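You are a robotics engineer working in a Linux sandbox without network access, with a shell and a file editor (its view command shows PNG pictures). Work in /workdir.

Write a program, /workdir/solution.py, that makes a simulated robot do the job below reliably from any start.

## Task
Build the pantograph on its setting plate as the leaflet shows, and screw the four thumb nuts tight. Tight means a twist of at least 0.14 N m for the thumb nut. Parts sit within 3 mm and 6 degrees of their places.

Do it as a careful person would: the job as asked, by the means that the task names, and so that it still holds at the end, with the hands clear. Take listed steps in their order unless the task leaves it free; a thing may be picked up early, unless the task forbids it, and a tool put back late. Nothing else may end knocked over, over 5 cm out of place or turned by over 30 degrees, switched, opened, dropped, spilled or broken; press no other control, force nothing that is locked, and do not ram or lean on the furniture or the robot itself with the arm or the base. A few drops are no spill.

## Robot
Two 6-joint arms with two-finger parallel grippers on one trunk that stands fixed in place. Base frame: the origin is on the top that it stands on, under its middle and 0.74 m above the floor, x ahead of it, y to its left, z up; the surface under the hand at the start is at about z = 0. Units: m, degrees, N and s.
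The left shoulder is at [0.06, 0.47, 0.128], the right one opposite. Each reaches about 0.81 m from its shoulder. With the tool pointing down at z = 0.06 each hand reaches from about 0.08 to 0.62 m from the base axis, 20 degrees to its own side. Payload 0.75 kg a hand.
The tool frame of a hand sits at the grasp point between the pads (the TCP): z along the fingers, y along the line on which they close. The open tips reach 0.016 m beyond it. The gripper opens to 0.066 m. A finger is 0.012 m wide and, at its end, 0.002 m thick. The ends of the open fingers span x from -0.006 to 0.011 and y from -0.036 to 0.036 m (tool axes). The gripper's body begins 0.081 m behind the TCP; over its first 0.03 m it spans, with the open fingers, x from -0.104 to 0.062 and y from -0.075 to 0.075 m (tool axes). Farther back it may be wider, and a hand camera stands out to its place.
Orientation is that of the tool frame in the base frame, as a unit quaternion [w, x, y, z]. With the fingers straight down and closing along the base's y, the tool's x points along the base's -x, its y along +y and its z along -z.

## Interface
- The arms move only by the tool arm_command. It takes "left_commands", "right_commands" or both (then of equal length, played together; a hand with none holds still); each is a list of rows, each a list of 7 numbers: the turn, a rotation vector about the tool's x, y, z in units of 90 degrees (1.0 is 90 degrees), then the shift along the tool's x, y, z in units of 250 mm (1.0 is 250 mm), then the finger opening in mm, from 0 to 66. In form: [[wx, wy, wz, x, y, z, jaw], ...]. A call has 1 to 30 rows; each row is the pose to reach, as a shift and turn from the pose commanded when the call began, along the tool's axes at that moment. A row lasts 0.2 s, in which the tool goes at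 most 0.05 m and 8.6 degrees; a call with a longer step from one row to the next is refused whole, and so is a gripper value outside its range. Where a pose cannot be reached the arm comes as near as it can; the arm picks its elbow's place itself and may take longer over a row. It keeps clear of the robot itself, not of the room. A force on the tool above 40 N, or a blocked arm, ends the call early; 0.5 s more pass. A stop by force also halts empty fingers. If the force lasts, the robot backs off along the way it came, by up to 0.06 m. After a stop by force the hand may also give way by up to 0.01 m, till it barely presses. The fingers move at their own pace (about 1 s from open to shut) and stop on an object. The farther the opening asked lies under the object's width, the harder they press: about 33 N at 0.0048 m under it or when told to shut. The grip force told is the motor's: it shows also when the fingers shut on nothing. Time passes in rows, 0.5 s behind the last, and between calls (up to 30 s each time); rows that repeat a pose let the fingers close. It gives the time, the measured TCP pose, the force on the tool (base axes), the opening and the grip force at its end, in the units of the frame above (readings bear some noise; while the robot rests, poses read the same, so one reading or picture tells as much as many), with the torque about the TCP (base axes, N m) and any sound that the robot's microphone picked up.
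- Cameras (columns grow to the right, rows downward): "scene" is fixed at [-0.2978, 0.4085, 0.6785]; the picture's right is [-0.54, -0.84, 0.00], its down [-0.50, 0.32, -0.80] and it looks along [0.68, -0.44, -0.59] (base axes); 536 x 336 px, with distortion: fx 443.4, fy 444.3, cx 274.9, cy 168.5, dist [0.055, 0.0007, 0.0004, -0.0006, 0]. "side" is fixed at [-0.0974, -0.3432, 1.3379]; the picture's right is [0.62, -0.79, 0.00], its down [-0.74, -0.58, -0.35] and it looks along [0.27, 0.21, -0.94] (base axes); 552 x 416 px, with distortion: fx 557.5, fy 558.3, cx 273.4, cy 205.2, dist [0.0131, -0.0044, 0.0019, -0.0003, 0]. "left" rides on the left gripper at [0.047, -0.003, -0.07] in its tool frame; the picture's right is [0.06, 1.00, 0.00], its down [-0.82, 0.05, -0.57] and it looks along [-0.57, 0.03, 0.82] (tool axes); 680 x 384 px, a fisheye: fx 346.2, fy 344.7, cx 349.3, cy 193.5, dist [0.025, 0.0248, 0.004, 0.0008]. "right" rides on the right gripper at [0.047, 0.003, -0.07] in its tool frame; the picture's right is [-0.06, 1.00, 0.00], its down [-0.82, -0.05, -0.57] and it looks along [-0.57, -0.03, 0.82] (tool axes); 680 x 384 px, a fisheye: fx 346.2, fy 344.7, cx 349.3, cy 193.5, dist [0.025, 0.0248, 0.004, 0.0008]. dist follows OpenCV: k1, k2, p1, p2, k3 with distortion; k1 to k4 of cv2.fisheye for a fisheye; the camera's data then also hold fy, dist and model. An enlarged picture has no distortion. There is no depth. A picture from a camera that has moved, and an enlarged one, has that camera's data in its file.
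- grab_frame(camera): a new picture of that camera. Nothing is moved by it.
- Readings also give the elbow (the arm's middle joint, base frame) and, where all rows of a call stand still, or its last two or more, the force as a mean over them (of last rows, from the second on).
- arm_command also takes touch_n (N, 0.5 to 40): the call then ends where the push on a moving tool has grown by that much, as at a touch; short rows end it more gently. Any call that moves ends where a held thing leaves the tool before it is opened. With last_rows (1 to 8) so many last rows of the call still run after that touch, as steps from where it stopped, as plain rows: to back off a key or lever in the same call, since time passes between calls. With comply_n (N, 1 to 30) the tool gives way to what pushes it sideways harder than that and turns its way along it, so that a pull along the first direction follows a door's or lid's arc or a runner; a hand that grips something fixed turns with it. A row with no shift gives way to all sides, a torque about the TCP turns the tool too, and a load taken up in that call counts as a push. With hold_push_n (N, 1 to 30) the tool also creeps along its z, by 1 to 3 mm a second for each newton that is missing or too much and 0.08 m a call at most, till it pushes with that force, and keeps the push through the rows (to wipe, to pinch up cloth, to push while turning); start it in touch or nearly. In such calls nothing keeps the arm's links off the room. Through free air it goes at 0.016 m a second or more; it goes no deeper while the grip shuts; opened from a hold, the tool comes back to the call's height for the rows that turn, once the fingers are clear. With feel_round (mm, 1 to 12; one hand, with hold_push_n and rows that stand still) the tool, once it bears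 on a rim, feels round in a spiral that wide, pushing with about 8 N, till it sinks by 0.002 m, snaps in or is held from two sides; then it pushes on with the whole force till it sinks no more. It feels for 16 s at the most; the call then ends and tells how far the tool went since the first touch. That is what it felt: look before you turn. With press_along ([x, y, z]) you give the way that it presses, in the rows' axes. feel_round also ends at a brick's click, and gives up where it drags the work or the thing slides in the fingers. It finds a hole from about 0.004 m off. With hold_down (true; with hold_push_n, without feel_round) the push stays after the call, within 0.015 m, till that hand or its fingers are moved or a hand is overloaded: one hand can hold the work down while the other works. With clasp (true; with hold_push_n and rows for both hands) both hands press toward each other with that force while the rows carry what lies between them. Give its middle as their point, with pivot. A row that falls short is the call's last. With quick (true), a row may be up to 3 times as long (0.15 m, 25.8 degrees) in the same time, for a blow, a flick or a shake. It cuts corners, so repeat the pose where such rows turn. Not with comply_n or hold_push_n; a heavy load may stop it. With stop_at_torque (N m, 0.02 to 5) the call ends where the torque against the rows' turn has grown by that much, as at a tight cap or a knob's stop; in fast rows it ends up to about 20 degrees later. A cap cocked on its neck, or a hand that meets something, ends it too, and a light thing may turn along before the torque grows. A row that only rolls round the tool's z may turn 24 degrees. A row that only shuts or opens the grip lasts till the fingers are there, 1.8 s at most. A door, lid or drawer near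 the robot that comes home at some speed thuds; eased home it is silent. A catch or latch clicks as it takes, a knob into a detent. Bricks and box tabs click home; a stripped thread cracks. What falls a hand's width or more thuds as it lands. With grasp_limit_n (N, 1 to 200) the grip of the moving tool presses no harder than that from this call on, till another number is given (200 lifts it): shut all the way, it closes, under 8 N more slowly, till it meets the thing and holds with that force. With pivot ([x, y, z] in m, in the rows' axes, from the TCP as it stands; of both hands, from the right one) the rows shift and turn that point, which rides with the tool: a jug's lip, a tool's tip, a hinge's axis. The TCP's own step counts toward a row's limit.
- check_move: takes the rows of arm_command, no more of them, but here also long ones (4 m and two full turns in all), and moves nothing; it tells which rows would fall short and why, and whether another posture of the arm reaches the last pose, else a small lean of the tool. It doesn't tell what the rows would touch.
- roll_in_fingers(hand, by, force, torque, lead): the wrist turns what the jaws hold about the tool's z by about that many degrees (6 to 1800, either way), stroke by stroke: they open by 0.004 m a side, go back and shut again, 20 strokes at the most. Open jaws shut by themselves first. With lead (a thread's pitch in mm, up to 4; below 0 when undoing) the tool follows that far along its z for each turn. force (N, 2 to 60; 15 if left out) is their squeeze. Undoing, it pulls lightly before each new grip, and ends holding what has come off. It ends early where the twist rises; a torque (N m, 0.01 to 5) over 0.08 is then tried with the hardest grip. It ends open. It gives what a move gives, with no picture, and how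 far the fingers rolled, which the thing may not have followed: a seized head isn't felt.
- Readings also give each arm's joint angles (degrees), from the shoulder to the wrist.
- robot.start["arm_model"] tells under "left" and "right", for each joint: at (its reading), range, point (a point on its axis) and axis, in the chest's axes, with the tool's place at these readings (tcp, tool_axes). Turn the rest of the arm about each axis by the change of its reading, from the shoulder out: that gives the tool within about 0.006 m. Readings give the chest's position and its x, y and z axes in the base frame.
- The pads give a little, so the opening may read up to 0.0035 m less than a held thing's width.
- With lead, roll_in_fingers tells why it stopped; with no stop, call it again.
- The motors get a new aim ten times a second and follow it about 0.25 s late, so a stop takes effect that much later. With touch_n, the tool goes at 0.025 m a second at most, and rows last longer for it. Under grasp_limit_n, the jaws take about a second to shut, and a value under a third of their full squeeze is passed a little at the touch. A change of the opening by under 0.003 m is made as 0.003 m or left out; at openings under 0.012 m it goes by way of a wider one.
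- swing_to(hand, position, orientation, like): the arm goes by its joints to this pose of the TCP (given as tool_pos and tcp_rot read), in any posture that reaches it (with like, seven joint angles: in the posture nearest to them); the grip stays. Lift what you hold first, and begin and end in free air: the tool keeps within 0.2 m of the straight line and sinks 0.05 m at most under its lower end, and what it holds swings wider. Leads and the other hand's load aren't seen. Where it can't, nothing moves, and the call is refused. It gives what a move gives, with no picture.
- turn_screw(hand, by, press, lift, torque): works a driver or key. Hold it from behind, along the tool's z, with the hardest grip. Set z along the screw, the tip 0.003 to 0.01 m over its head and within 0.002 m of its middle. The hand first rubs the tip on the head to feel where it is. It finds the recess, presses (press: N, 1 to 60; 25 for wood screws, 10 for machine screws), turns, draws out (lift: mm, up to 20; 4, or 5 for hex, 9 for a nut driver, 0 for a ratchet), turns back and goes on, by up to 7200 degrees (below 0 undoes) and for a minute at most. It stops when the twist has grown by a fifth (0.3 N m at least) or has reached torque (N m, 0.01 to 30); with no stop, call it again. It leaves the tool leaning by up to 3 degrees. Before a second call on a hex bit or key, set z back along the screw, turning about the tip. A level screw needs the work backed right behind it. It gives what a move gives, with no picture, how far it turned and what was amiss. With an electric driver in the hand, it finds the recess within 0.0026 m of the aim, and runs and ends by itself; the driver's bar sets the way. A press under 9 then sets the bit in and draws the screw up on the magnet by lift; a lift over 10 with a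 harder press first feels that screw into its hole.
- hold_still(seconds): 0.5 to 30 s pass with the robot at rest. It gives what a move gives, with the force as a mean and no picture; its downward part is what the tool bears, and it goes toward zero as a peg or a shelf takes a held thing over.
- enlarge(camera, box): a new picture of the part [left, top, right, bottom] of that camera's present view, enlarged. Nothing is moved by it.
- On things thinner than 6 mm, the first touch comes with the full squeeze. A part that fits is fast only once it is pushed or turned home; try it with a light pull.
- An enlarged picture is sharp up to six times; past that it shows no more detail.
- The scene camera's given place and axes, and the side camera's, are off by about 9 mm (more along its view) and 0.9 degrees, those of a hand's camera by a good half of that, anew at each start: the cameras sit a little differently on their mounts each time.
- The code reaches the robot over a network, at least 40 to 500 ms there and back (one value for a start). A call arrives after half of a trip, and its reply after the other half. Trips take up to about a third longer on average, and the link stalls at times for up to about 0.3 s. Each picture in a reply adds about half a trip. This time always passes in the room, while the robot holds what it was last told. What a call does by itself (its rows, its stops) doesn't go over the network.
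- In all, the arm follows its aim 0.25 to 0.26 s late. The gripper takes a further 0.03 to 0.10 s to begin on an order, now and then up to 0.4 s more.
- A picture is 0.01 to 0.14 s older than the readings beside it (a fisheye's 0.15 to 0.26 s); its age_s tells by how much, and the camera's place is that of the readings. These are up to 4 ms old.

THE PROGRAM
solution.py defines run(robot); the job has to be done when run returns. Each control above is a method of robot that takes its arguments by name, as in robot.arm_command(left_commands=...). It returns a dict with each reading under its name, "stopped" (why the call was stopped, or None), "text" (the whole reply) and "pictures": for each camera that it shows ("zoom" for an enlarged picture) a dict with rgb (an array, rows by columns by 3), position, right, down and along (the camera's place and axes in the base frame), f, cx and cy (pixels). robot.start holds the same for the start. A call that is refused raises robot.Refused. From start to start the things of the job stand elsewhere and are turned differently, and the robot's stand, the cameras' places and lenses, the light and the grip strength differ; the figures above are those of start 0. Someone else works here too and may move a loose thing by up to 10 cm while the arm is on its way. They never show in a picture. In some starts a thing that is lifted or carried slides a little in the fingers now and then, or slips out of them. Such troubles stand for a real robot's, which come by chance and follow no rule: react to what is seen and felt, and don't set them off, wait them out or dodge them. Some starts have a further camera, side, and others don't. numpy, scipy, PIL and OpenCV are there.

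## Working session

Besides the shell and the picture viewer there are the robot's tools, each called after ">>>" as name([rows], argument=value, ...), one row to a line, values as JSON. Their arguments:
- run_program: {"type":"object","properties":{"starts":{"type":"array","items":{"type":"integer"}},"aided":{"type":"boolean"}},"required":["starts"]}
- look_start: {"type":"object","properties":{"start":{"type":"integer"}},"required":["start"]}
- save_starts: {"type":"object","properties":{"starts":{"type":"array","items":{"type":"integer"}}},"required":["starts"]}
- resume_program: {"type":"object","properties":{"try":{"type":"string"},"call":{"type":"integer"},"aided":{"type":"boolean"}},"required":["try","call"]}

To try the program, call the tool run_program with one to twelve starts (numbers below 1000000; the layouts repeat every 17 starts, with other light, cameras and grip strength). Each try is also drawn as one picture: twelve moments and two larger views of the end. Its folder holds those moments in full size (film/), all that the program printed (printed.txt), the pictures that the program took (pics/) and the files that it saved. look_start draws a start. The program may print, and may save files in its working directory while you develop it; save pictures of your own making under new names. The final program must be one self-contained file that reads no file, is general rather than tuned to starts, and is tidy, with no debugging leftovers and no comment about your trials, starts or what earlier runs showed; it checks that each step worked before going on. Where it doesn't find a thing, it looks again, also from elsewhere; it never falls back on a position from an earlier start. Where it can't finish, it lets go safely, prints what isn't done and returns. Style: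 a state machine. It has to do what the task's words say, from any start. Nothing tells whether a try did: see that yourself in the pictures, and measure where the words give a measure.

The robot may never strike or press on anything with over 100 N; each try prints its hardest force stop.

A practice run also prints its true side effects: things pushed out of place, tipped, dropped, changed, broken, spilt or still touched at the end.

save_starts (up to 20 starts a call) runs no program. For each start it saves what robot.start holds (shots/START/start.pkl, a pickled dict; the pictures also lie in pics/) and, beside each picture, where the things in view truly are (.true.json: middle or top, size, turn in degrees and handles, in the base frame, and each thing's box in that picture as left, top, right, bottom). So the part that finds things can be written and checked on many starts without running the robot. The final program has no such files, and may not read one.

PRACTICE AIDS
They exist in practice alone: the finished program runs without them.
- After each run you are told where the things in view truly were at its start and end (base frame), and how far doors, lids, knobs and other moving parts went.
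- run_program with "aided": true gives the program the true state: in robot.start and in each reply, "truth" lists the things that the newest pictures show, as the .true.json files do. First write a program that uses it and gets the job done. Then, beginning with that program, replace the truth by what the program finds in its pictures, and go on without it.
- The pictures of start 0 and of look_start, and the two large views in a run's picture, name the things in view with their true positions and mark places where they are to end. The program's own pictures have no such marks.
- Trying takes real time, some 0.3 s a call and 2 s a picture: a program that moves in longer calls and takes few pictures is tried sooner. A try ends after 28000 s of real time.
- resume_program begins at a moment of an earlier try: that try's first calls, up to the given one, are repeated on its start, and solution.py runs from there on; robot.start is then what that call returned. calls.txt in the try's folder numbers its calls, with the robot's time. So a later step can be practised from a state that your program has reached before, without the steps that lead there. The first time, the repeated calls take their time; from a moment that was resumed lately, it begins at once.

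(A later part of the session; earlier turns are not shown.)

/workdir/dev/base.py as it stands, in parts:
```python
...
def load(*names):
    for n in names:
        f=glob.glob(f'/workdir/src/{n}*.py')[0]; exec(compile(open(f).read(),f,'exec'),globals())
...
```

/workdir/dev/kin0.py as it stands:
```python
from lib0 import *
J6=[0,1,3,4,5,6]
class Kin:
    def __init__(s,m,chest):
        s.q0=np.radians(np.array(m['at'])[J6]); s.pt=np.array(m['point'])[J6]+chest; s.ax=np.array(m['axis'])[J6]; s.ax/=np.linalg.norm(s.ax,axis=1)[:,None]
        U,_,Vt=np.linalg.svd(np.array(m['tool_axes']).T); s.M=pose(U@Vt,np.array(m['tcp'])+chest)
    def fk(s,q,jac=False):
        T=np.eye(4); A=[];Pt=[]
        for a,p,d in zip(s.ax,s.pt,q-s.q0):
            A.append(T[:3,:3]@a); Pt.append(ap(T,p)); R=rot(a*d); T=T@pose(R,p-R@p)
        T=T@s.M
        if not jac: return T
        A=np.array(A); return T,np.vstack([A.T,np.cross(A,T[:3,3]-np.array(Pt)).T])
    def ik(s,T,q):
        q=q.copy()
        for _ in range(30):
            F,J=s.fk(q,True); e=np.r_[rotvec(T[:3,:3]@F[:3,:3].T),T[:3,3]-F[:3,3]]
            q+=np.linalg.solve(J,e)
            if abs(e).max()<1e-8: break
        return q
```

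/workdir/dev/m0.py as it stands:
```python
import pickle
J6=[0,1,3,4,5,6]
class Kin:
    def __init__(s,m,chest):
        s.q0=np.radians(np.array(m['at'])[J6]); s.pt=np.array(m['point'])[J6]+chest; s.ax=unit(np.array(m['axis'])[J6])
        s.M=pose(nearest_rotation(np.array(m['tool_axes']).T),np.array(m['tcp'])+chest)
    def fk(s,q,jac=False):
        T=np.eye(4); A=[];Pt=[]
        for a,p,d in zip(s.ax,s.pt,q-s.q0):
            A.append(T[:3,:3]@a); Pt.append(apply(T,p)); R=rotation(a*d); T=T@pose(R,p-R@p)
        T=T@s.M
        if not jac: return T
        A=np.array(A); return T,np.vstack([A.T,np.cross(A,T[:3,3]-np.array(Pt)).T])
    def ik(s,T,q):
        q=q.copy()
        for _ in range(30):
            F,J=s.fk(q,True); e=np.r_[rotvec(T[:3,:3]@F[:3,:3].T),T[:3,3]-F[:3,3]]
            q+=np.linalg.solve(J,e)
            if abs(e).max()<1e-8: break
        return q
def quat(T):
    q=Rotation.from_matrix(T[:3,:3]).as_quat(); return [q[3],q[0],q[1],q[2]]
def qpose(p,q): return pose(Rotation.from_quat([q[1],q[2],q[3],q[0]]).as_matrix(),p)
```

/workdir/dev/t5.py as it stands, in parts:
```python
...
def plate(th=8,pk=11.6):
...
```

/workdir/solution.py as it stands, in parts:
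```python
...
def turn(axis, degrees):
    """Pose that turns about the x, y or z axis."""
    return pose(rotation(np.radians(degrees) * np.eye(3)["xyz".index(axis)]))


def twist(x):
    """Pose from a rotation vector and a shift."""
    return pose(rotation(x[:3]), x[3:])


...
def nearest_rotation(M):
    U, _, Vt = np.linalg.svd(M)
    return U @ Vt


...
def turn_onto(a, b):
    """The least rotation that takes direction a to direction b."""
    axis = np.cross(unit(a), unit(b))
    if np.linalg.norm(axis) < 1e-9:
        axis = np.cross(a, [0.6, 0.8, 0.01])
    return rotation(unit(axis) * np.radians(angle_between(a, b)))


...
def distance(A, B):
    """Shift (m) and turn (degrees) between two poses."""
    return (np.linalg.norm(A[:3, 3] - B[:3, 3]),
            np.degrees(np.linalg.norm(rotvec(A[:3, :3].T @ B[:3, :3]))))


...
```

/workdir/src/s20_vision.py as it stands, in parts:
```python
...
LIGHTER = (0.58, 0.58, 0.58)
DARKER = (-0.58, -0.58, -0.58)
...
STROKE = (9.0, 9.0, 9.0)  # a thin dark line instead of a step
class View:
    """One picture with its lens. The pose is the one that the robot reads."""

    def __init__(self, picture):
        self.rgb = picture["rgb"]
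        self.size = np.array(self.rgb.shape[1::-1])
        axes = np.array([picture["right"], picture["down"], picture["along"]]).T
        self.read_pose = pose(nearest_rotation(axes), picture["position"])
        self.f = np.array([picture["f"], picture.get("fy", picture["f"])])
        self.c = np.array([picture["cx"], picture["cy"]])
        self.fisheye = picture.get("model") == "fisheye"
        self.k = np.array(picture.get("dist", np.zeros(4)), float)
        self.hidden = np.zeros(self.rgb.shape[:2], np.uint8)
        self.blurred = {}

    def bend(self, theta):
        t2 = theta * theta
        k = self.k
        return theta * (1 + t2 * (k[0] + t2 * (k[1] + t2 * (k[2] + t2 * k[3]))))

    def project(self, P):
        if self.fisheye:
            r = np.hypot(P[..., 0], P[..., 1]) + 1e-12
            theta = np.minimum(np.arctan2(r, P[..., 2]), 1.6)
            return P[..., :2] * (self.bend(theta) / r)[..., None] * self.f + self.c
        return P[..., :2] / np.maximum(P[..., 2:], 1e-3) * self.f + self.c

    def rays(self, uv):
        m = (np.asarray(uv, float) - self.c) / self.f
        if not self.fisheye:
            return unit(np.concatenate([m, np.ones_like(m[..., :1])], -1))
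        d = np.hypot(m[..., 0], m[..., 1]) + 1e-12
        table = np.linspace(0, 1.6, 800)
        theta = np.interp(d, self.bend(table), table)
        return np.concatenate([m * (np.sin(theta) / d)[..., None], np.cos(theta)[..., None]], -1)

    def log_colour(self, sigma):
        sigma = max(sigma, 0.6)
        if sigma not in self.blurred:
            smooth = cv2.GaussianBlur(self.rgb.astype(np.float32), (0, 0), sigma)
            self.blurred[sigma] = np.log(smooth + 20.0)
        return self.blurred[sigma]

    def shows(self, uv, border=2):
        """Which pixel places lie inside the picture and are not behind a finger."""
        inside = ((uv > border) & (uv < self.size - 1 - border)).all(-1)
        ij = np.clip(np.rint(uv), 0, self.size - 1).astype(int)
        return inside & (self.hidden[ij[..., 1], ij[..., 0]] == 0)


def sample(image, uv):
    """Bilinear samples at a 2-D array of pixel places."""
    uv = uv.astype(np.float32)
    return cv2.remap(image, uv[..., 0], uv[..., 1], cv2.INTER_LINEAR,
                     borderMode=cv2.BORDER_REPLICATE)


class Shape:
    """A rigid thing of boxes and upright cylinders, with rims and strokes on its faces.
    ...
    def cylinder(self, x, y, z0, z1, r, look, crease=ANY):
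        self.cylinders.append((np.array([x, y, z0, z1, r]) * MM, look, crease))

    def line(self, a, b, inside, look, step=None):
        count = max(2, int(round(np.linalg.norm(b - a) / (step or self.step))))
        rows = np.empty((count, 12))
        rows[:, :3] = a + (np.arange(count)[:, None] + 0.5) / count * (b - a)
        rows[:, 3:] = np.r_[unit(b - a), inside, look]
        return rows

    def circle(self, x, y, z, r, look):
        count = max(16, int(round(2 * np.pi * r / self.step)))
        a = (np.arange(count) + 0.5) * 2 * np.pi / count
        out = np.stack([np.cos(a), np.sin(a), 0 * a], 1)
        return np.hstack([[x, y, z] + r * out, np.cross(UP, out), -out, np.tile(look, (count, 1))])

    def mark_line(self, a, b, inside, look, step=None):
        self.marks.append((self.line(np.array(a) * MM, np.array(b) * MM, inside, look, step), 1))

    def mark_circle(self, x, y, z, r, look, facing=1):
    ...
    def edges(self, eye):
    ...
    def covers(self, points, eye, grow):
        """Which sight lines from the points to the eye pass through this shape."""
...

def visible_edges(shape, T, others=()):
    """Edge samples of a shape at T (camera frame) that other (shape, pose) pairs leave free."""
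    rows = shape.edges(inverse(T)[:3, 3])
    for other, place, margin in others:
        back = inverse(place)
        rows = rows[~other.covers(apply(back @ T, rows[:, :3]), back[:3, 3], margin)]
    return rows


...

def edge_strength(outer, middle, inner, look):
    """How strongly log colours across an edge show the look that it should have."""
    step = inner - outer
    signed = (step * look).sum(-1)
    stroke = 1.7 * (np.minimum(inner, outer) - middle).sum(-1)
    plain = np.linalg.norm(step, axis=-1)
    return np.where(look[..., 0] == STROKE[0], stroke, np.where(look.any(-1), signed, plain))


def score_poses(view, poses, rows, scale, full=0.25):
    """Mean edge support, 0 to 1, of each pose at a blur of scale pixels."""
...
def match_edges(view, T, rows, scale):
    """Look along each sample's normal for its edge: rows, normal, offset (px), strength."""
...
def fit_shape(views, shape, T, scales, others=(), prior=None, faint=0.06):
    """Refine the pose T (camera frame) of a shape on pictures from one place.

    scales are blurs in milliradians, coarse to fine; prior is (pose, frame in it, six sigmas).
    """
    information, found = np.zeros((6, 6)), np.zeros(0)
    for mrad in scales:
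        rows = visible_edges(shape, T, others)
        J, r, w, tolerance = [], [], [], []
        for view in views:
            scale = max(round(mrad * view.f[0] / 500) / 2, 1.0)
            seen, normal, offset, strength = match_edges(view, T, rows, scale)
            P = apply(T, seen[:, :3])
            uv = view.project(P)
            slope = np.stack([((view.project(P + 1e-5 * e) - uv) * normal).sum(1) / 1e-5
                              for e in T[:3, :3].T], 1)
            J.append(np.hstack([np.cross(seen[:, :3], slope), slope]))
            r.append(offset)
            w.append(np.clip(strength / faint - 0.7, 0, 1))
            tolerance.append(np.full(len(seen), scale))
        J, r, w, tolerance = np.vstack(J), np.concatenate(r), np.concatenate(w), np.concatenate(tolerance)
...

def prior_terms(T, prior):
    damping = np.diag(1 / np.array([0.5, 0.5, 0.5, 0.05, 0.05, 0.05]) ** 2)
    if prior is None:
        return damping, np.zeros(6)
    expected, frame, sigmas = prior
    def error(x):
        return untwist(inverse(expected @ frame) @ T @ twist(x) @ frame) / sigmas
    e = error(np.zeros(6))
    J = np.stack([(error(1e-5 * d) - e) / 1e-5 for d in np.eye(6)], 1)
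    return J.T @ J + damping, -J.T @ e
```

View /workdir/tmp/a.png

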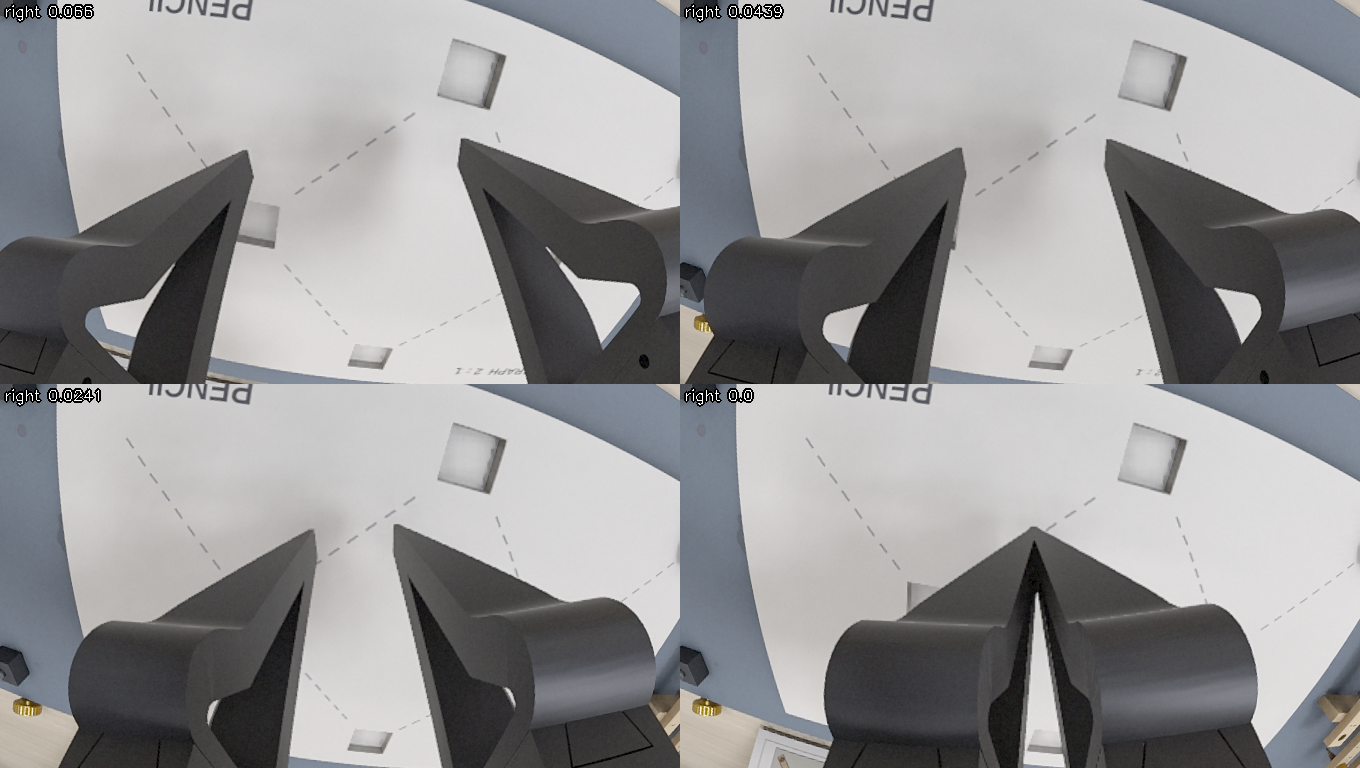

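```bash
cd /workdir; mkdir -p old; cp -r src dev old/; rm dev/t*.py dev/lib*.py dev/m1.py dev/m2.py dev/m0.py dev/kin0.py
cat > src/s10_geometry.py <<'E'
# ---------------------------------------------------------------- geometry
# Poses are 4 x 4 matrices; most helpers also take stacks of them.

MM = 0.001
UP = np.array([0.0, 0.0, 1.0])


def pose(R=np.eye(3), p=(0, 0, 0)):
    R, p = np.asarray(R, float), np.asarray(p, float)
    T = np.zeros(np.broadcast_shapes(R.shape[:-2], p.shape[:-1]) + (4, 4))
    T[..., :3, :3], T[..., :3, 3], T[..., 3, 3] = R, p, 1
    return T


def shift(x=0.0, y=0.0, z=0.0):
    return pose(p=np.stack(np.broadcast_arrays(x, y, z), -1))


def inverse(T):
    R = np.swapaxes(T[..., :3, :3], -1, -2)
    return pose(R, -(R @ T[..., :3, 3:])[..., 0])


def apply(T, points):
    points = np.asarray(points, float)
    origin = T[..., :3, 3] if points.ndim == 1 else T[..., None, :3, 3]
    return points @ np.swapaxes(T[..., :3, :3], -1, -2) + origin


def rotation(vector):
    vector = np.asarray(vector, float)
    return Rotation.from_rotvec(vector.reshape(-1, 3)).as_matrix().reshape(vector.shape + (3,))


def rotvec(R):
    return Rotation.from_matrix(R.reshape(-1, 3, 3)).as_rotvec().reshape(R.shape[:-1])


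def turn(axis, degrees):
    """Pose that turns about the x, y or z axis."""
    return pose(rotation(np.radians(degrees)[..., None] * np.eye(3)["xyz".index(axis)]))


def twist(x):
    """Pose from a rotation vector and a shift."""
    return pose(rotation(x[..., :3]), x[..., 3:])


def untwist(T):
    return np.concatenate([rotvec(T[..., :3, :3]), T[..., :3, 3]], -1)


def adjoint(T):
    """Carries small twists from the frame T into the frame that T is given in."""
    R = T[:3, :3]
    return np.block([[R, np.zeros((3, 3))], [np.cross(T[:3, 3], R.T).T, R]])


def spread(degrees, millimetres):
    """Six standard deviations of a twist."""
    return np.r_[np.radians(degrees) * np.ones(3), np.array(millimetres) * MM * np.ones(3)]


def length(v):
    return np.linalg.norm(v, axis=-1)


def unit(v):
    return v / np.maximum(length(v), 1e-12)[..., None]


def angle_between(a, b):
    return np.degrees(np.arccos(np.clip((unit(a) * unit(b)).sum(-1), -1, 1)))


def heading(v):
    return np.degrees(np.arctan2(v[..., 1], v[..., 0]))


def wrap(degrees, period=360.0):
    return (degrees + period / 2) % period - period / 2


def turn_onto(a, b):
    """The least rotation that takes direction a to direction b."""
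    axis = np.cross(unit(a), unit(b) + [1e-9, 2e-9, 0])
    return rotation(unit(axis) * np.radians(angle_between(a, b))[..., None])


def raised(T, dz):
    return shift(z=dz) @ T


def blend(A, B, shares):
    """The poses that lie these shares of the way from A to B."""
    return A @ twist(np.asarray(shares)[..., None] * untwist(inverse(A) @ B))


def distance(A, B):
    """Shift (m) and turn (degrees) between two poses."""
    x = untwist(inverse(A) @ B)
    return length(x[..., 3:]), np.degrees(length(x[..., :3]))


def hand_down(point, yaw, pitch=0.0, sway=0.0):
    """Tool pose, fingers down; at yaw 0 the camera looks along x, and pitch turns it downward."""
    return pose(p=point) @ turn("z", yaw) @ turn("x", sway) @ turn("y", 180 + np.asarray(pitch))
E
python3 - <<'E'
import re
s=open('src/s20_vision.py').read()
s=s.replace('''    """One picture with its lens. The pose is the one that the robot reads."""

    def __init__(self, picture):
        self.rgb = picture["rgb"]
        self.size = np.array(self.rgb.shape[1::-1])
        axes = np.array([picture["right"], picture["down"], picture["along"]]).T
        self.read_pose = pose(nearest_rotation(axes), picture["position"])
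''','''    """One picture with its lens and its camera's pose."""

    def __init__(self, picture, camera):
        self.rgb = picture["rgb"]
        self.size = np.array(self.rgb.shape[1::-1])
        self.pose = camera
''')
s=s.replace('''    def project(self, P):
        if self.fisheye:''','''    def project(self, points):
        P = (points - self.pose[:3, 3]) @ self.pose[:3, :3]
        if self.fisheye:''')
a=s.index('    def rays(self'); b=s.index('    def log_colour')
s=s[:a]+'''    def rays(self, uv):
        m = (np.asarray(uv, float) - self.c) / self.f
        d = length(m) + 1e-12
        table = np.linspace(0, 1.6, 800)
        theta = np.interp(d, self.bend(table), table) if self.fisheye else np.arctan(d)
        ray = np.concatenate([m * (np.sin(theta) / d)[..., None], np.cos(theta)[..., None]], -1)
        return ray @ self.pose[:3, :3].T

    def on_level(self, uv, z):
        """Where the sight lines through these pixel places come down to the height z."""
        rays = self.rays(uv)
        return self.pose[:3, 3] + rays * (z - self.pose[2, 3]) / np.minimum(rays[..., 2:], -1e-3)

    def hide(self, outline, margin):
        """Mask what lies behind a closed outline in space."""
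        shares = np.linspace(0, 1, 12, endpoint=False)[:, None, None]
        dense = (outline + shares * (np.roll(outline, -1, 0) - outline)).transpose(1, 0, 2)
        polygon = np.rint(np.clip(self.project(dense.reshape(-1, 3)), -2e4, 2e4)).astype(np.int32)
        cv2.fillPoly(self.hidden, [polygon], 1)
        cv2.polylines(self.hidden, [polygon], True, 1, max(1, int(2 * margin * self.f[0])))

'''+s[b:]
s=s.replace('''    def mark_line(self, a, b, inside, look, step=None):
        self.marks.append((self.line(np.array(a) * MM, np.array(b) * MM, inside, look, step), 1))
''','''    def mark_line(self, a, b, inside, look, step=None, facing=1):
        rows = self.line(np.array(a) * MM, np.array(b) * MM, inside, look, step)
        self.marks.append((rows, facing))
''')
a=s.index('def visible_edges'); b=s.index('def edge_strength')
s=s[:a]+'''def visible_edges(view, shape, T, others=()):
    """Edge samples of a shape at T that other (shape, pose, margin) triples leave free."""
    eye = view.pose[:3, 3]
    rows = shape.edges(apply(inverse(T), eye))
    for other, place, margin in others:
        back = inverse(place)
        rows = rows[~other.covers(apply(back @ T, rows[:, :3]), apply(back, eye), margin)]
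    return rows


def project_edges(view, T, rows):
    """Pixel places and inward picture normals of edge samples; T may be a stack of poses."""
    uv = view.project(apply(T, rows[:, :3]))
    along = unit(view.project(apply(T, rows[:, :3] + 1e-4 * rows[:, 3:6])) - uv)
    inward = view.project(apply(T, rows[:, :3] + 1e-4 * rows[:, 6:9])) - uv
    normal = np.stack([-along[..., 1], along[..., 0]], -1)
    return uv, normal * np.where((inward * normal).sum(-1) < 0, -1, 1)[..., None]


'''+s[b:]
s=s.replace('''    """Refine the pose T (camera frame) of a shape on pictures from one place.
''','''    """Refine the pose T of a shape on one or more pictures.
''')
s=s.replace('''        rows = visible_edges(shape, T, others)
        J, r''','''        J, r''')
s=s.replace('''            seen, normal, offset, strength = match_edges(view, T, rows, scale)
''','''            rows = visible_edges(view, shape, T, others)
            seen, normal, offset, strength = match_edges(view, T, rows, scale)
''')
a=s.index('def prior_terms')
s=s[:a]+'''def prior_terms(T, prior):
    damping = np.diag(spread(30, 50) ** -2)
    if prior is None:
        return damping, np.zeros(6)
    expected, frame, sigmas = prior
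    steps = twist(1e-5 * np.vstack([np.zeros(6), np.eye(6)]))
    errors = untwist(inverse(expected @ frame) @ T @ steps @ frame) / sigmas
    J = (errors[1:] - errors[0]).T / 1e-5
    return J.T @ J + damping, -J.T @ errors[0]
'''
open('src/s20_vision.py','w').write(s)
E
python3 - <<'E'
import pickle,glob,json
for f in sorted(glob.glob('/workdir/shots/*/start.pkl')):
    s=pickle.load(open(f,'rb')); th={}
    for g in glob.glob(f[:-9]+'pics/*.true.json'):
        for t in json.load(open(g))['things']: th[t['name']]=t
    print(f.split('/')[3],s['chest position'],s['chest axes'][2],th['setting plate']['foot_top_z'],th['pantograph board']['foot_top_z'],th['pantograph leaflet']['size'],s['arm_model']['right']['point'][1],s['right_tool_pos'],s['left_tool_pos'])
E
```

```text
0 [0.0, -0.0002, 0.1279] [0.0, 0.0, 1.0] [0.009, 0.042] [0.0, 0.031] [0.42, 0.193, 0.265] [0.06, -0.47, 0.0] [0.3562, -0.2158, 0.2207] [0.3289, 0.1262, 0.2204]
1 [0.0002, -0.0001, 0.128] [0.0, 0.0, 1.0] [0.009, 0.042] [0.0, 0.031] [0.42, 0.193, 0.265] [0.06, -0.47, 0.0] [0.3228, -0.1416, 0.2661] [0.3308, 0.1215, 0.2683]
10 [-0.0001, -0.0001, 0.128] [0.0, 0.0, 1.0] [0.009, 0.042] [0.0, 0.031] [0.42, 0.193, 0.265] [0.06, -0.47, 0.0] [0.326, -0.1364, 0.2708] [0.3217, 0.144, 0.241]
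100 [0.0001, -0.0001, 0.1279] [0.0, 0.0, 1.0] [0.009, 0.042] [0.0, 0.031] [0.42, 0.193, 0.265] [0.06, -0.47, 0.0] [0.3631, -0.2045, 0.2207] [0.3459, 0.0654, 0.2198]
1001 [-0.0002, -0.0001, 0.1281] [0.0, 0.0, 1.0] [0.009, 0.042] [0.0, 0.031] [0.42, 0.193, 0.265] [0.06, -0.47, 0.0] [0.3009, -0.1844, 0.2625] [0.3484, 0.0516, 0.2193]
11 [-0.0001, -0.0, 0.1278] [0.0, 0.0, 1.0] [0.009, 0.042] [0.0, 0.031] [0.42, 0.193, 0.265] [0.06, -0.47, 0.0] [0.2879, -0.2043, 0.289] [0.3356, 0.1068, 0.2204]
12 [0.0001, -0.0001, 0.128] [0.0, 0.0, 1.0] [0.009, 0.042] [0.0, 0.031] [0.42, 0.193, 0.265] [0.06, -0.47, 0.0] [0.3316, -0.1183, 0.2202] [0.2958, 0.193, 0.2966]
13 [-0.0001, 0.0001, 0.128] [0.0, 0.0, 1.0] [0.009, 0.042] [0.0, 0.031] [0.42, 0.193, 0.265] [0.06, -0.47, 0.0] [0.3396, -0.0951, 0.2201] [0.3215, 0.1456, 0.274]
14 [0.0001, 0.0002, 0.1279] [0.0, 0.0, 1.0] [0.009, 0.042] [0.0, 0.031] [0.42, 0.193, 0.265] [0.06, -0.47, 0.0] [0.3302, -0.1219, 0.2204] [0.2877, 0.2061, 0.2797]
15 [-0.0001, -0.0, 0.1281] [0.0, 0.0, 1.0] [0.009, 0.042] [0.0, 0.031] [0.42, 0.193, 0.265] [0.06, -0.47, 0.0] [0.3782, -0.2919, 0.2609] [0.3385, 0.0954, 0.2195]
16 [0.0, -0.0, 0.1281] [0.0, 0.0, 1.0] [0.009, 0.042] [0.0, 0.031] [0.42, 0.193, 0.265] [0.06, -0.47, 0.0] [0.3251, -0.1358, 0.2553] [0.3706, 0.191, 0.221]
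17 [-0.0001, 0.0, 0.1281] [0.0, 0.0, 1.0] [0.009, 0.042] [0.0, 0.031] [0.42, 0.193, 0.265] [0.06, -0.47, 0.0] [0.3109, -0.1661, 0.2464] [0.3428, 0.0798, 0.2194]
18 [0.0001, -0.0, 0.1279] [0.0, 0.0, 1.0] [0.009, 0.042] [0.0, 0.031] [0.42, 0.193, 0.265] [0.06, -0.47, 0.0] [0.2761, -0.083, 0.2611] [0.3205, 0.1463, 0.2203]
2 [0.0, 0.0, 0.1279] [0.0, 0.0, 1.0] [0.009, 0.042] [0.0, 0.031] [0.42, 0.193, 0.265] [0.06, -0.47, 0.0] [0.3412, -0.0895, 0.22] [0.3723, 0.1868, 0.2209]
21 [-0.0001, 0.0002, 0.1282] [0.0, 0.0, 1.0] [0.009, 0.042] [0.0, 0.031] [0.42, 0.193, 0.265] [0.06, -0.47, 0.0] [0.2874, -0.023, 0.2623] [0.4346, 0.3963, 0.2426]
27 [-0.0, -0.0, 0.128] [0.0, 0.0, 1.0] [0.009, 0.042] [0.0, 0.031] [0.42, 0.193, 0.265] [0.06, -0.47, 0.0] [0.3308, -0.122, 0.2465] [0.3197, 0.1485, 0.2471]
3 [0.0001, -0.0, 0.1282] [0.0, 0.0, 1.0] [0.009, 0.042] [0.0, 0.031] [0.42, 0.193, 0.265] [0.06, -0.47, 0.0] [0.3306, -0.1233, 0.2542] [0.322, 0.1429, 0.2209]
30 [-0.0, 0.0, 0.1281] [0.0, 0.0, 1.0] [0.009, 0.042] [0.0, 0.031] [0.42, 0.193, 0.265] [0.06, -0.47, 0.0] [0.3279, -0.1289, 0.22] [0.3229, 0.1411, 0.2199]
34 [0.0001, 0.0001, 0.1278] [0.0, 0.0, 1.0] [0.009, 0.042] [0.0, 0.031] [0.42, 0.193, 0.265] [0.06, -0.47, 0.0] [0.3163, -0.1553, 0.2213] [0.3438, 0.0751, 0.2195]
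35 [-0.0002, 0.0001, 0.128] [0.0, 0.0, 1.0] [0.009, 0.042] [0.0, 0.031] [0.42, 0.193, 0.265] [0.06, -0.47, 0.0] [0.3361, -0.1057, 0.22] [0.3236, 0.1394, 0.2204]
4 [0.0, 0.0, 0.1281] [0.0, 0.0, 1.0] [0.009, 0.042] [0.0, 0.031] [0.42, 0.193, 0.265] [0.06, -0.47, 0.0] [0.3447, -0.0722, 0.2197] [0.3651, 0.3474, 0.2461]
5 [-0.0, 0.0, 0.1279] [0.0, 0.0, 1.0] [0.009, 0.042] [0.0, 0.031] [0.42, 0.193, 0.265] [0.06, -0.47, 0.0] [0.2863, -0.0344, 0.2457] [0.3177, 0.2723, 0.2879]
50003 [-0.0002, 0.0001, 0.128] [0.0, 0.0, 1.0] [0.009, 0.042] [0.0, 0.031] [0.42, 0.193, 0.265] [0.06, -0.47, 0.0] [0.3395, -0.0945, 0.2506] [0.3946, 0.3214, 0.2211]
6 [0.0001, -0.0001, 0.128] [0.0, 0.0, 1.0] [0.009, 0.042] [0.0, 0.031] [0.42, 0.193, 0.265] [0.06, -0.47, 0.0] [0.2796, -0.0689, 0.2578] [0.2953, 0.1944, 0.2947]
7 [-0.0, -0.0001, 0.1281] [0.0, 0.0, 1.0] [0.009, 0.042] [0.0, 0.031] [0.42, 0.193, 0.265] [0.06, -0.47, 0.0] [0.2752, -0.0856, 0.2748] [0.3975, 0.2573, 0.2206]
8 [-0.0001, -0.0001, 0.1282] [0.0, 0.0, 1.0] [0.009, 0.042] [0.0, 0.031] [0.42, 0.193, 0.265] [0.06, -0.47, 0.0] [0.3086, -0.1712, 0.2895] [0.338, 0.0978, 0.2198]
9 [-0.0, -0.0001, 0.1281] [0.0, 0.0, 1.0] [0.009, 0.042] [0.0, 0.031] [0.42, 0.193, 0.265] [0.06, -0.47, 0.0] [0.3414, -0.0875, 0.2206] [0.3208, 0.1462, 0.2205]
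```

```bash
cd /workdir
cat > src/s00_header.py <<'E'
import cv2
import numpy as np
from scipy.optimize import least_squares
from scipy.spatial.transform import Rotation
E
cat >> src/s20_vision.py <<'E'


def scatter(T, frame, sigmas, count):
    """T itself and random poses round it, turned and shifted in the axes of a frame."""
    x = np.random.default_rng(count).normal(size=(count, 6)) * sigmas
    x[0] = 0
    return frame @ twist(x) @ inverse(frame) @ T


def best_pose(view, shape, poses, mrad, others=()):
    """The one of these nearby poses whose outline the picture bears out best."""
    rows = visible_edges(view, shape, poses[0], others)
    rows = rows[rows[:, 9] != STROKE[0]]
    rows = rows[::len(rows) // 150 + 1]
    return poses[score_poses(view, poses, rows, pixels(view, mrad)).argmax()]
E
python3 - <<'E'
s=open('/workdir/src/s20_vision.py').read()
s=s.replace("scale = max(round(mrad * view.f[0] / 500) / 2, 1.0)","scale = pixels(view, mrad)")
s=s.replace('''def sample(image''','''def pixels(view, mrad):
    return max(round(mrad * view.f[0] / 500) / 2, 1.0)


def sample(image''')
open('/workdir/src/s20_vision.py','w').write(s)
E
cat > src/s30_models.py <<'E'
# ---------------------------------------------------------------- the kit, in millimetres
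# All places are given in the plate's frame: origin in the middle of its top, x away from the
# robot, y to the left.

TABLE, BOARD = -17 * MM, -8 * MM
JOINTS = {"pivot": (-83.85, 150), "A": (0, 75), "B": (83.85, 0), "C": (0, -75),
          "D": (-83.85, 0), "pencil": (-83.85, -150)}
POCKETS = "ABCD"


def plate_shape():
    shape = Shape(5 * MM)
    shape.box((-110, -175, -8), (110, 175, 0), LIGHTER)
    for name in POCKETS:
        for dx, dy in ((1, 0), (-1, 0), (0, 1), (0, -1)):
            middle = np.r_[JOINTS[name], 0] + 11.6 * np.array([dx, dy, 0])
            half = 10.4 * np.array([-dy, dx, 0])
            shape.mark_line(middle - half, middle + half, (-dx, -dy, 0), DARKER, 3 * MM)
    for ends in (("pivot", "A"), "AB", "BC", ("C", "pencil"), "AD", "DC"):
        a, b = (np.r_[JOINTS[name], 0.0] for name in ends)
        along = unit(b - a)
        shape.mark_line(a + 24 * along, b - 24 * along, np.cross(UP, along), STROKE, 2 * MM)
    shape.cylinder(*JOINTS["pivot"], 0, 10, 11, None)
    return shape


PLATE = plate_shape()

# A finger as the hand camera sees it, in the tool frame, with y counted from its pad outward.
FINGER = np.array([(-28.4, 7.2, -60), (-12.2, 2.84, -14), (-1.65, -0.13, 16), (8.25, -0.13, 16),
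                   (8.25, 1.88, 16), (14.4, 14.8, -14), (18.7, 23.8, -35), (20.5, 60, -35),
                   (-40, 60, -60)])


def finger_outline(opening, side):
    return (FINGER * MM + [0, opening / 2, 0]) * [1, side, 1]


def fingers_shape(opening):
    shape = Shape(1.5 * MM)
    for side in (-1, 1):
        corners = finger_outline(opening, side) / MM
        for i, j, inside in ((1, 2, (0.3, side, 0)), (2, 3, (0, side, 0)), (4, 5, (-1, -0.3 * side, 0))):
            a, b = corners[i], corners[j]
            shape.mark_line(0.95 * a + 0.05 * b, 0.05 * a + 0.95 * b, inside, DARKER,
                            length(b - a) / 20 * MM, facing=-1)
    return shape
E
cat > src/s40_arm.py <<'E'
# ---------------------------------------------------------------- the arms


class Mishap(Exception):
    """A step did not go as planned."""


class Chain:
    """Kinematics in degrees: heading, shoulder dip, elbow bend, forearm roll, wrist bend, roll."""

    def __init__(self, model, chest):
        shoulder, elbow, wrist = np.array(model["point"])[[1, 3, 5]]
        self.shoulder = shoulder + chest
        self.links = length(np.diff([shoulder, elbow, wrist, model["tcp"]], axis=0))

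    def forward(self, q):
        q = np.moveaxis(q, -1, 0)
        upper, fore, hand = shift(x=self.links)
        return (pose(p=self.shoulder) @ turn("z", q[0]) @ turn("y", q[1]) @ upper
                @ turn("y", q[2]) @ fore @ turn("x", q[3]) @ turn("y", q[4]) @ turn("x", q[5])
                @ hand @ turn("y", 90))

    def joints(self, T, least_bend=0.0):
        """Joint angles for tool poses; a wrist that is out of reach is drawn in on its level."""
        a, b, c = self.links
        wrist = T[..., :3, 3] - c * T[..., :3, 2] - self.shoulder
        longest = a * a + b * b + 2 * a * b * np.cos(np.radians(least_bend))
        h = wrist[..., 2]
        r = np.minimum(length(wrist[..., :2]), np.sqrt(np.maximum(longest - h * h, 0)))
        bend = np.arccos(np.clip((r * r + h * h - a * a - b * b) / (2 * a * b), -1, 1))
        dip = -np.arctan2(h, r) - np.arctan2(b * np.sin(bend), a + b * np.cos(bend))
        q = [heading(wrist), np.degrees(dip), np.degrees(bend)]
        W = inverse(turn("z", q[0]) @ turn("y", q[1] + q[2])) @ T @ turn("y", -90)
        rest = [np.arctan2(W[..., 1, 0], -W[..., 2, 0]), np.arccos(np.clip(W[..., 0, 0], -1, 1)),
                np.arctan2(W[..., 0, 1], W[..., 0, 2])]
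        return np.stack(q + list(np.degrees(rest)), -1)


class Calibration:
    """Where an arm's tool and camera truly are, learnt from sightings of the plate and fingers.

    The unknowns are the joints' offsets, the camera's mount and the robot's place by the plate.
    """

    USUAL_BASE = shift(-0.34, 0, TABLE)
    DOUBT = np.r_[np.full(6, 2.5), spread(0.6, 6), spread((0.05, 0.05, 30), (200, 200, 0.5))]

    def __init__(self, chain, mount):
        self.chain, self.given_mount = chain, mount
        self.x = np.zeros(18)
        self.sightings = {"plate": [], "fingers": []}

    def base(self):
        return twist(self.x[12:]) @ self.USUAL_BASE

    def mount(self):
        return self.given_mount @ twist(self.x[6:12])

    def tool(self, q):
        return self.base() @ self.chain.forward(q + self.x[:6])

    def joints(self, T, least_bend=0.0):
        return self.chain.joints(inverse(self.base()) @ T, least_bend) - self.x[:6]

    def add(self, kind, q, view, fit):
        camera = inverse(fit.T) @ view.pose
        information = adjoint(camera).T @ (fit.information + np.eye(6)) @ adjoint(camera)
        covariance = np.linalg.inv(information) + np.diag(spread(0.08, 0.2) ** 2)
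        self.sightings[kind].append((q, camera, np.linalg.cholesky(np.linalg.inv(covariance)).T))
        stacks = {kind: [np.array(column) for column in zip(*rows)]
                  for kind, rows in self.sightings.items() if rows}

        def misfit(x):
            self.x = x
            terms = [x / self.DOUBT]
            for kind, (q, camera, weight) in stacks.items():
                expected = self.tool(q) @ self.mount() if kind == "plate" else self.mount()
                terms.append((weight @ untwist(inverse(camera) @ expected)[..., None]).ravel())
            return np.concatenate(terms)

        self.x = least_squares(misfit, self.x, x_scale=self.DOUBT, loss="soft_l1", f_scale=2,
                               ftol=1e-4, max_nfev=40).x


class Arm:
    """One arm. Poses are true ones in the plate's frame; only the aim is in the robot's terms."""

    LEAST_BEND = 10.0

    def __init__(self, robot, name):
        self.robot, self.name = robot, name
        start = robot.start
        self.chain = Chain(start["arm_model"][name], start["chest position"])
        self.take(start)
        self.jaw = self.width
        picture = start["pictures"][name]
        U, _, Vt = np.linalg.svd(np.array([picture[k] for k in ("right", "down", "along")]).T)
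        mount = inverse(self.chain.forward(self.q)) @ pose(U @ Vt, picture["position"])
        self.calibration = Calibration(self.chain, mount)
        self.lens = View(picture, np.eye(4))
        self.guess_aim()

    @property
    def tool(self):
        return self.calibration.tool(self.q)

    def take(self, reply):
        w, x, y, z = reply[self.name + "_tcp_rot"]
        R = Rotation.from_quat([x, y, z, w]).as_matrix()
        self.q = self.chain.joints(pose(R, reply[self.name + "_tool_pos"]))
        self.width = reply[self.name + "_grip_width"]
        return reply

    def lag(self, q):
        """How far the aim must lead each joint: for its sag, and either way for its friction."""
        load = 3.5 + 10 * length(apply(self.chain.forward(q), [0, 0, -0.2])[:2] - self.chain.shoulder[:2])
        return (np.array([0.03, 0.1 - 0.146 * load, -0.42, 0, 0, 0]),
                np.array([0.08, 0.3 + 0.05 * load, 0.38, 0.15, 0.15, 0.15]))

    def guess_aim(self):
        self.aim = self.chain.forward(self.q + self.lag(self.q)[0])

    def play(self, aims, **options):
        """Send the aim through these poses, in as many rows and calls as that takes."""
        steps = [self.aim]
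        for aim in aims:
            far, turned = distance(steps[-1], aim)
            count = int(max(far / 0.04, turned / 7)) + 1
            steps.extend(blend(steps[-1], aim, np.arange(1, count + 1) / count))
        for first in range(1, len(steps), 16):
            part = np.array(steps[first:first + 16])
            x = untwist(inverse(self.aim) @ part)
            rows = np.c_[x[:, :3] / (np.pi / 2), x[:, 3:] / 0.25, np.full(len(x), self.jaw / MM)]
            reply = self.take(self.robot.arm_command(**{self.name + "_commands": rows.tolist()}, **options))
            self.aim = part[-1]
            if reply["stopped"]:
                self.guess_aim()
                raise Mishap(f"the {self.name} arm stopped: {reply['stopped']}")

    def follow(self, path):
        """Lead the joints along a path of angles."""
        sag, band = self.lag(self.q)
        way = np.clip((self.chain.joints(self.aim) - self.q - sag) / band, -1, 1)
        aims = []
        for before, q in zip([self.q, *path], path):
            way = np.clip(way + (q - before) / 0.3, -1, 1)
            sag, band = self.lag(q)
            aims.append(self.chain.forward(q + sag + way * band))
        self.play(aims + aims[-1:])

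    def joint_path(self, start, end):
        far = distance(self.chain.forward(start), self.chain.forward(end))[0]
        count = int(max(far / 0.03, np.abs(end - start).max() / 5.5)) + 1
        return start + (end - start) * np.arange(1, count + 1)[:, None] / count

    def swing(self, T):
        self.follow(self.joint_path(self.q, self.calibration.joints(T, self.LEAST_BEND)))

    def slide(self, T, step=0.015):
        """Go straight to a nearby pose."""
        count = int(distance(self.tool, T)[0] / step) + 1
        poses = blend(self.tool, T, np.arange(1, count + 1) / count)
        self.follow(self.calibration.joints(poses, self.LEAST_BEND))

    def set_jaw(self, opening):
        self.jaw = opening
        self.play([self.aim] * 2)

    def look(self, points=None):
        """A picture from the hand, enlarged to show these points if any are given."""
        camera = self.tool @ self.calibration.mount()
        if points is None:
            picture = self.robot.grab_frame(camera=self.name)["pictures"][self.name]
        else:
            uv = self.lens.project(apply(inverse(camera), points))
            low, high = uv.min(0), uv.max(0)
            half = np.clip((high - low).max() / 2, 57, self.lens.size[1] / 2)
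            middle = np.clip((low + high) / 2, half, self.lens.size - half)
            box = [int(value) for value in np.r_[middle - half, middle + half]]
            picture = self.robot.enlarge(camera=self.name, box=box)["pictures"]["zoom"]
        view = View(picture, camera)
        margin = 0.006 if self.calibration.sightings["fingers"] else 0.06
        for side in (-1, 1):
            view.hide(apply(self.tool, finger_outline(self.width, side)), margin)
        return view
E
cat > dev/base.py <<'E'
import numpy as np, cv2, glob, pickle, json, time, os, sys, copy
from scipy.spatial.transform import Rotation
from scipy.optimize import least_squares
np.set_printoptions(precision=2,suppress=True,linewidth=200)
def load(*names):
    for n in names:
        f=glob.glob(f'/workdir/src/{n}*.py')[0]; exec(compile(open(f).read(),f,'exec'),globals())
load(*[os.path.basename(f)[:3] for f in sorted(glob.glob('/workdir/src/s[0-8]*.py'))])
def pic(view,z=1,g=.7):
    im=(255*(view.rgb[:,:,::-1]/255.)**g).astype(np.uint8)
    if z!=1: im=cv2.resize(im,None,fx=z,fy=z,interpolation=cv2.INTER_CUBIC)
    return np.ascontiguousarray(im)
def draw(view,shape,T,others=(),im=None,col=(0,255,0),z=1,r=14):
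    if im is None: im=pic(view,z)
    rows=visible_edges(view,shape,T,others); uv,n=project_edges(view,T,rows)
    for p,ok in zip(uv,view.shows(uv)):
        if ok: cv2.circle(im,tuple(int(round(((a+.5)*z-.5)*16)) for a in p),r,col,-1,cv2.LINE_AA,4)
    return im
def sheet(ims,cols,size=None,f='/workdir/tmp/a.png'):
    if size: ims=[cv2.resize(i,size,interpolation=cv2.INTER_AREA) for i in ims]
    ims=list(ims)+[np.zeros_like(ims[0])]*(-len(ims)%cols)
    cv2.imwrite(f,np.vstack([np.hstack(ims[i:i+cols]) for i in range(0,len(ims),cols)]))
def label(im,t,y=16,s=.5): cv2.putText(im,t,(4,y),0,s,(0,0,0),3); cv2.putText(im,t,(4,y),0,s,(255,255,255),1); return im
class Fake:
    def __init__(s,n=0): s.start=pickle.load(open(f'/workdir/shots/{n}/start.pkl','rb'))
E
cat > dev/a1.py <<'E'
from base import *
L=pickle.load(open('../runs/007_start0/log.pkl','rb')); M=pickle.load(open('../tmp/mounts0.pkl','rb'))
R=Fake(); 
for h in('left','right'):
    a=Arm(R,h); print(a.q,R.start[h+'_joint angles'],a.chain.links,distance(a.chain.forward(a.q),pose(p=R.start[h+'_tool_pos'])))
ims=[]
for i in(0,2,5,8):
    l=L[i]; v=View(l['full'],M[l['hand']])
    for s in(-1,1): v.hide(finger_outline(l['jaw'],s),.006)
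    im=pic(v); im[v.hidden>0]//=2; im[v.hidden>0,2]+=90; ims.append(im)
    v=View(l['pic'],M[l['hand']]); f=fit_shape([v],fingers_shape(l['jaw']),shift(.001,0,.001),[8,6,4,3,2,2]); print(f.support,untwist(f.T)*1e3,np.sqrt(np.diag(np.linalg.inv(f.information)))*1e3)
sheet(ims,2)
# tool reading against camera reading
for run in('005_start0','005_start17'):
  d=pickle.load(open(f'../runs/{run}/log.pkl','rb'))
  for h in('right','left'):
    R.start=dict(R.start); t=time.time(); a=Arm(R,h); c=a.calibration; n=0; res=[]
    c.x[12:]=untwist(inverse(shift(0.366,-0.044,0.017)@turn('z',7))@inverse(c.USUAL_BASE))
    for l in [l for l in d['log'] if l['hand']==h][::2]:
        a.take(l['r']); v=View(l['pic'],a.tool@c.mount())
        for s in(-1,1): v.hide(apply(a.tool,finger_outline(.066,s)),.06)
        T=np.eye(4)
        if n<5:
            for sg,mr,k in((spread(4,8),24,3000),(spread(1.3,5),12,1500)): T=best_pose(v,PLATE,scatter(T,v.pose,sg,k),mr)
        f=fit_shape([v],PLATE,T,[12,12,8,6,4,3,2,2]); e=untwist(inverse(a.tool)@inverse(f.T)@a.tool); res.append(np.r_[f.support,np.degrees(e[:3]),e[3:]*1e3]); c.add('plate',a.q,v,f); n+=1
    print(run,h,time.time()-t,c.x[:6],c.x[9:12]*1e3); print(np.array(res).T)
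E
cd dev; python3 a1.py
```

```text
[-51.95 -62.86  59.03  -0.01  94.57 -51.72] [51.9, 16.1, 0.0, 70.1, 0.0, 94.7, 51.6] [0.31 0.3  0.2 ] (np.float64(2.5438405243138006e-16), np.float64(179.54164285455136))
[ 40.69 -72.23  71.99  -0.06  91.05  40.35] [40.6, 6.5, 0.0, 83.3, 0.0, 91.1, 40.3] [0.31 0.3  0.2 ] (np.float64(1.798766884999431e-16), np.float64(179.42705671923653))
1.0 [-3.51  2.43 -1.92 -3.32 -0.09  0.04] [5.02 6.32 3.78 0.05 0.12 0.1 ]
1.0 [-4.25 -1.87 -5.79 -3.49 -0.07  0.34] [6.72 4.79 8.31 0.12 0.1  0.29]
1.0 [ 3.4   4.36  1.7  -3.35  0.1   0.03] [4.33 5.82 3.63 0.05 0.11 0.08]
1.0 [-4.14 -2.89 -5.99 -3.2  -0.06 -0.27] [5.94 4.53 9.46 0.18 0.08 0.4 ]
005_start0 right 2.3749823570251465 [-0.57  0.11 -0.24 -0.73 -2.24 -1.71] [-1.08 -1.38 -9.22]
[[ 0.9   0.96  0.98  0.99  0.81  0.83  0.99  0.98  0.89  0.89  0.98  0.93  0.87  0.96  0.94  0.92  0.97  0.97]
 [-2.84  0.04 -0.17 -0.11  0.05 -0.17  0.82 -0.23 -0.08 -0.03 -0.    0.09  0.11 -0.04 -0.03 -0.07 -0.24 -0.04]
 [-0.37  0.27 -0.18  0.01  0.17  0.01  0.65 -0.05  0.17  0.08 -0.05 -0.05  0.32  0.09  0.06  0.07 -0.12 -0.1 ]
 [-2.65  0.18 -0.28 -0.11  0.12 -0.   -0.   -0.05  0.11 -0.01  0.08  0.04  0.05 -0.03 -0.16 -0.05  0.01 -0.06]
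 [11.39 -2.77  4.54 -1.27 -1.18  1.45 -0.64  0.62 -0.2   0.26  0.67 -0.32  0.11 -0.16  0.37 -0.25  0.47 -0.16]
 [ 0.7  -0.07  1.05 -0.89 -0.28  0.97  1.56 -1.06  0.11 -0.32 -0.29  0.09  0.55 -0.33 -0.96 -0.47 -0.15 -0.3 ]
 [-2.09 -0.92  0.68  0.48 -0.81 -0.54 -2.75 -0.01 -1.06  0.08 -0.46  0.02 -1.48 -0.57  0.12 -0.34 -0.36  0.15]]
005_start0 left 2.0357956886291504 [-0.35  0.97 -0.62  4.51  0.26 -2.75] [ 0.31 -5.01  6.99]
[[  0.94   0.84   0.99   0.92   0.96   0.88   0.99   0.94   0.89   0.92   0.88   0.97   0.78   1.  ]
 [ -3.22  -0.36   0.74  -0.05   0.07  -0.16  -0.19  -0.1   -0.26  -0.03   0.13   0.06  -0.18  -4.74]
 [ -2.99  -0.28   0.73  -0.46  -0.19  -0.12   0.56  -0.15   0.04   0.    -0.14   0.08   0.14   2.23]
 [ -3.65  -0.13   0.15   0.13   0.21  -0.11   0.09   0.05  -0.04   0.01  -0.19   0.14   0.06  -1.36]
 [ -2.39  -5.23  -1.47  -0.36   0.44  -0.14  -0.8    0.61   0.08   0.37  -0.32   0.28  -0.33  -2.15]
 [ -1.74   5.1    3.53  -0.97   0.14  -0.38  -0.73   0.7   -0.27   0.54  -0.45   0.14   0.75 -14.19]
 [ 16.38   0.11  -3.     0.3    0.44  -0.07  -0.71   0.6    0.22   0.14   0.1   -0.29   0.86 -10.2 ]]
005_start17 right 2.3020288944244385 [-0.69  0.1  -0.2  -0.74 -2.28 -1.51] [ 2.65 -2.29 -0.7 ]
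[[ 0.86  0.95  0.97  0.98  0.8   0.86  0.98  0.96  0.86  0.93  0.96  0.91  0.85  0.96  0.96  0.91  0.97  0.95]
 [-2.65  0.01  0.   -0.15  0.14 -0.24  0.75 -0.21 -0.11  0.01 -0.14  0.07  0.09 -0.08 -0.01 -0.1  -0.25 -0.17]
 [-0.39  0.15 -0.49  0.02  0.1  -0.05  0.57  0.08  0.01  0.19 -0.08 -0.07  0.69  0.13  0.1   0.08 -0.04 -0.16]
 [-2.52  0.2   0.03 -0.   -0.09 -0.08 -0.01 -0.06  0.09 -0.05 -0.    0.02  0.11  0.08 -0.11 -0.    0.07 -0.01]
 [ 7.19 -1.33 -0.49 -1.13 -1.25  1.6  -0.45  0.05 -0.21 -0.06  0.31 -0.19 -0.16 -0.16  0.17 -0.37  0.12 -0.17]
 [ 4.86 -0.43  5.45 -0.88 -0.58  0.59  1.72 -0.86 -0.04  0.02 -0.37  0.02  0.58 -0.43 -1.1  -0.55 -0.53 -0.58]
 [ 5.2  -1.4  -0.96  0.9  -0.23 -0.4  -2.22 -0.44 -0.43 -0.05 -0.53  0.03 -2.08 -0.63  0.1  -0.31 -0.27  0.29]]
005_start17 left 2.040414810180664 [-0.32  0.84 -0.44  4.58  0.19 -2.44] [-0.65  0.13  1.19]
[[  0.94   0.86   0.97   0.94   0.96   0.93   0.99   0.95   0.89   0.93   0.89   0.97   0.88   1.  ]
 [ -4.11  -0.2    0.51  -0.1    0.02   0.02   0.01  -0.09  -0.02  -0.05   0.08   0.01   0.07  -5.49]
 [ -2.88   0.01   0.82  -0.37  -0.22  -0.21   0.34  -0.15   0.28   0.02  -0.18   0.11  -0.05   2.32]
 [ -3.24  -0.33   0.34  -0.03   0.14  -0.01  -0.09  -0.01  -0.03  -0.06  -0.27   0.09   0.05  -1.63]
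 [ -2.66  -5.24  -3.     0.02   0.51  -0.15  -0.36   1.04   0.83   0.07  -0.25   0.61   0.15  -2.06]
 [ -2.23   3.19   4.02  -0.55  -0.03  -0.4   -0.6    0.64  -0.15   0.33  -0.27   0.12   0.43 -16.5 ]
 [  8.75  -0.68  -2.99  -0.28   0.4   -0.08  -0.19   0.64  -1.46  -0.09   0.01  -0.24   0.95 -11.32]]
```

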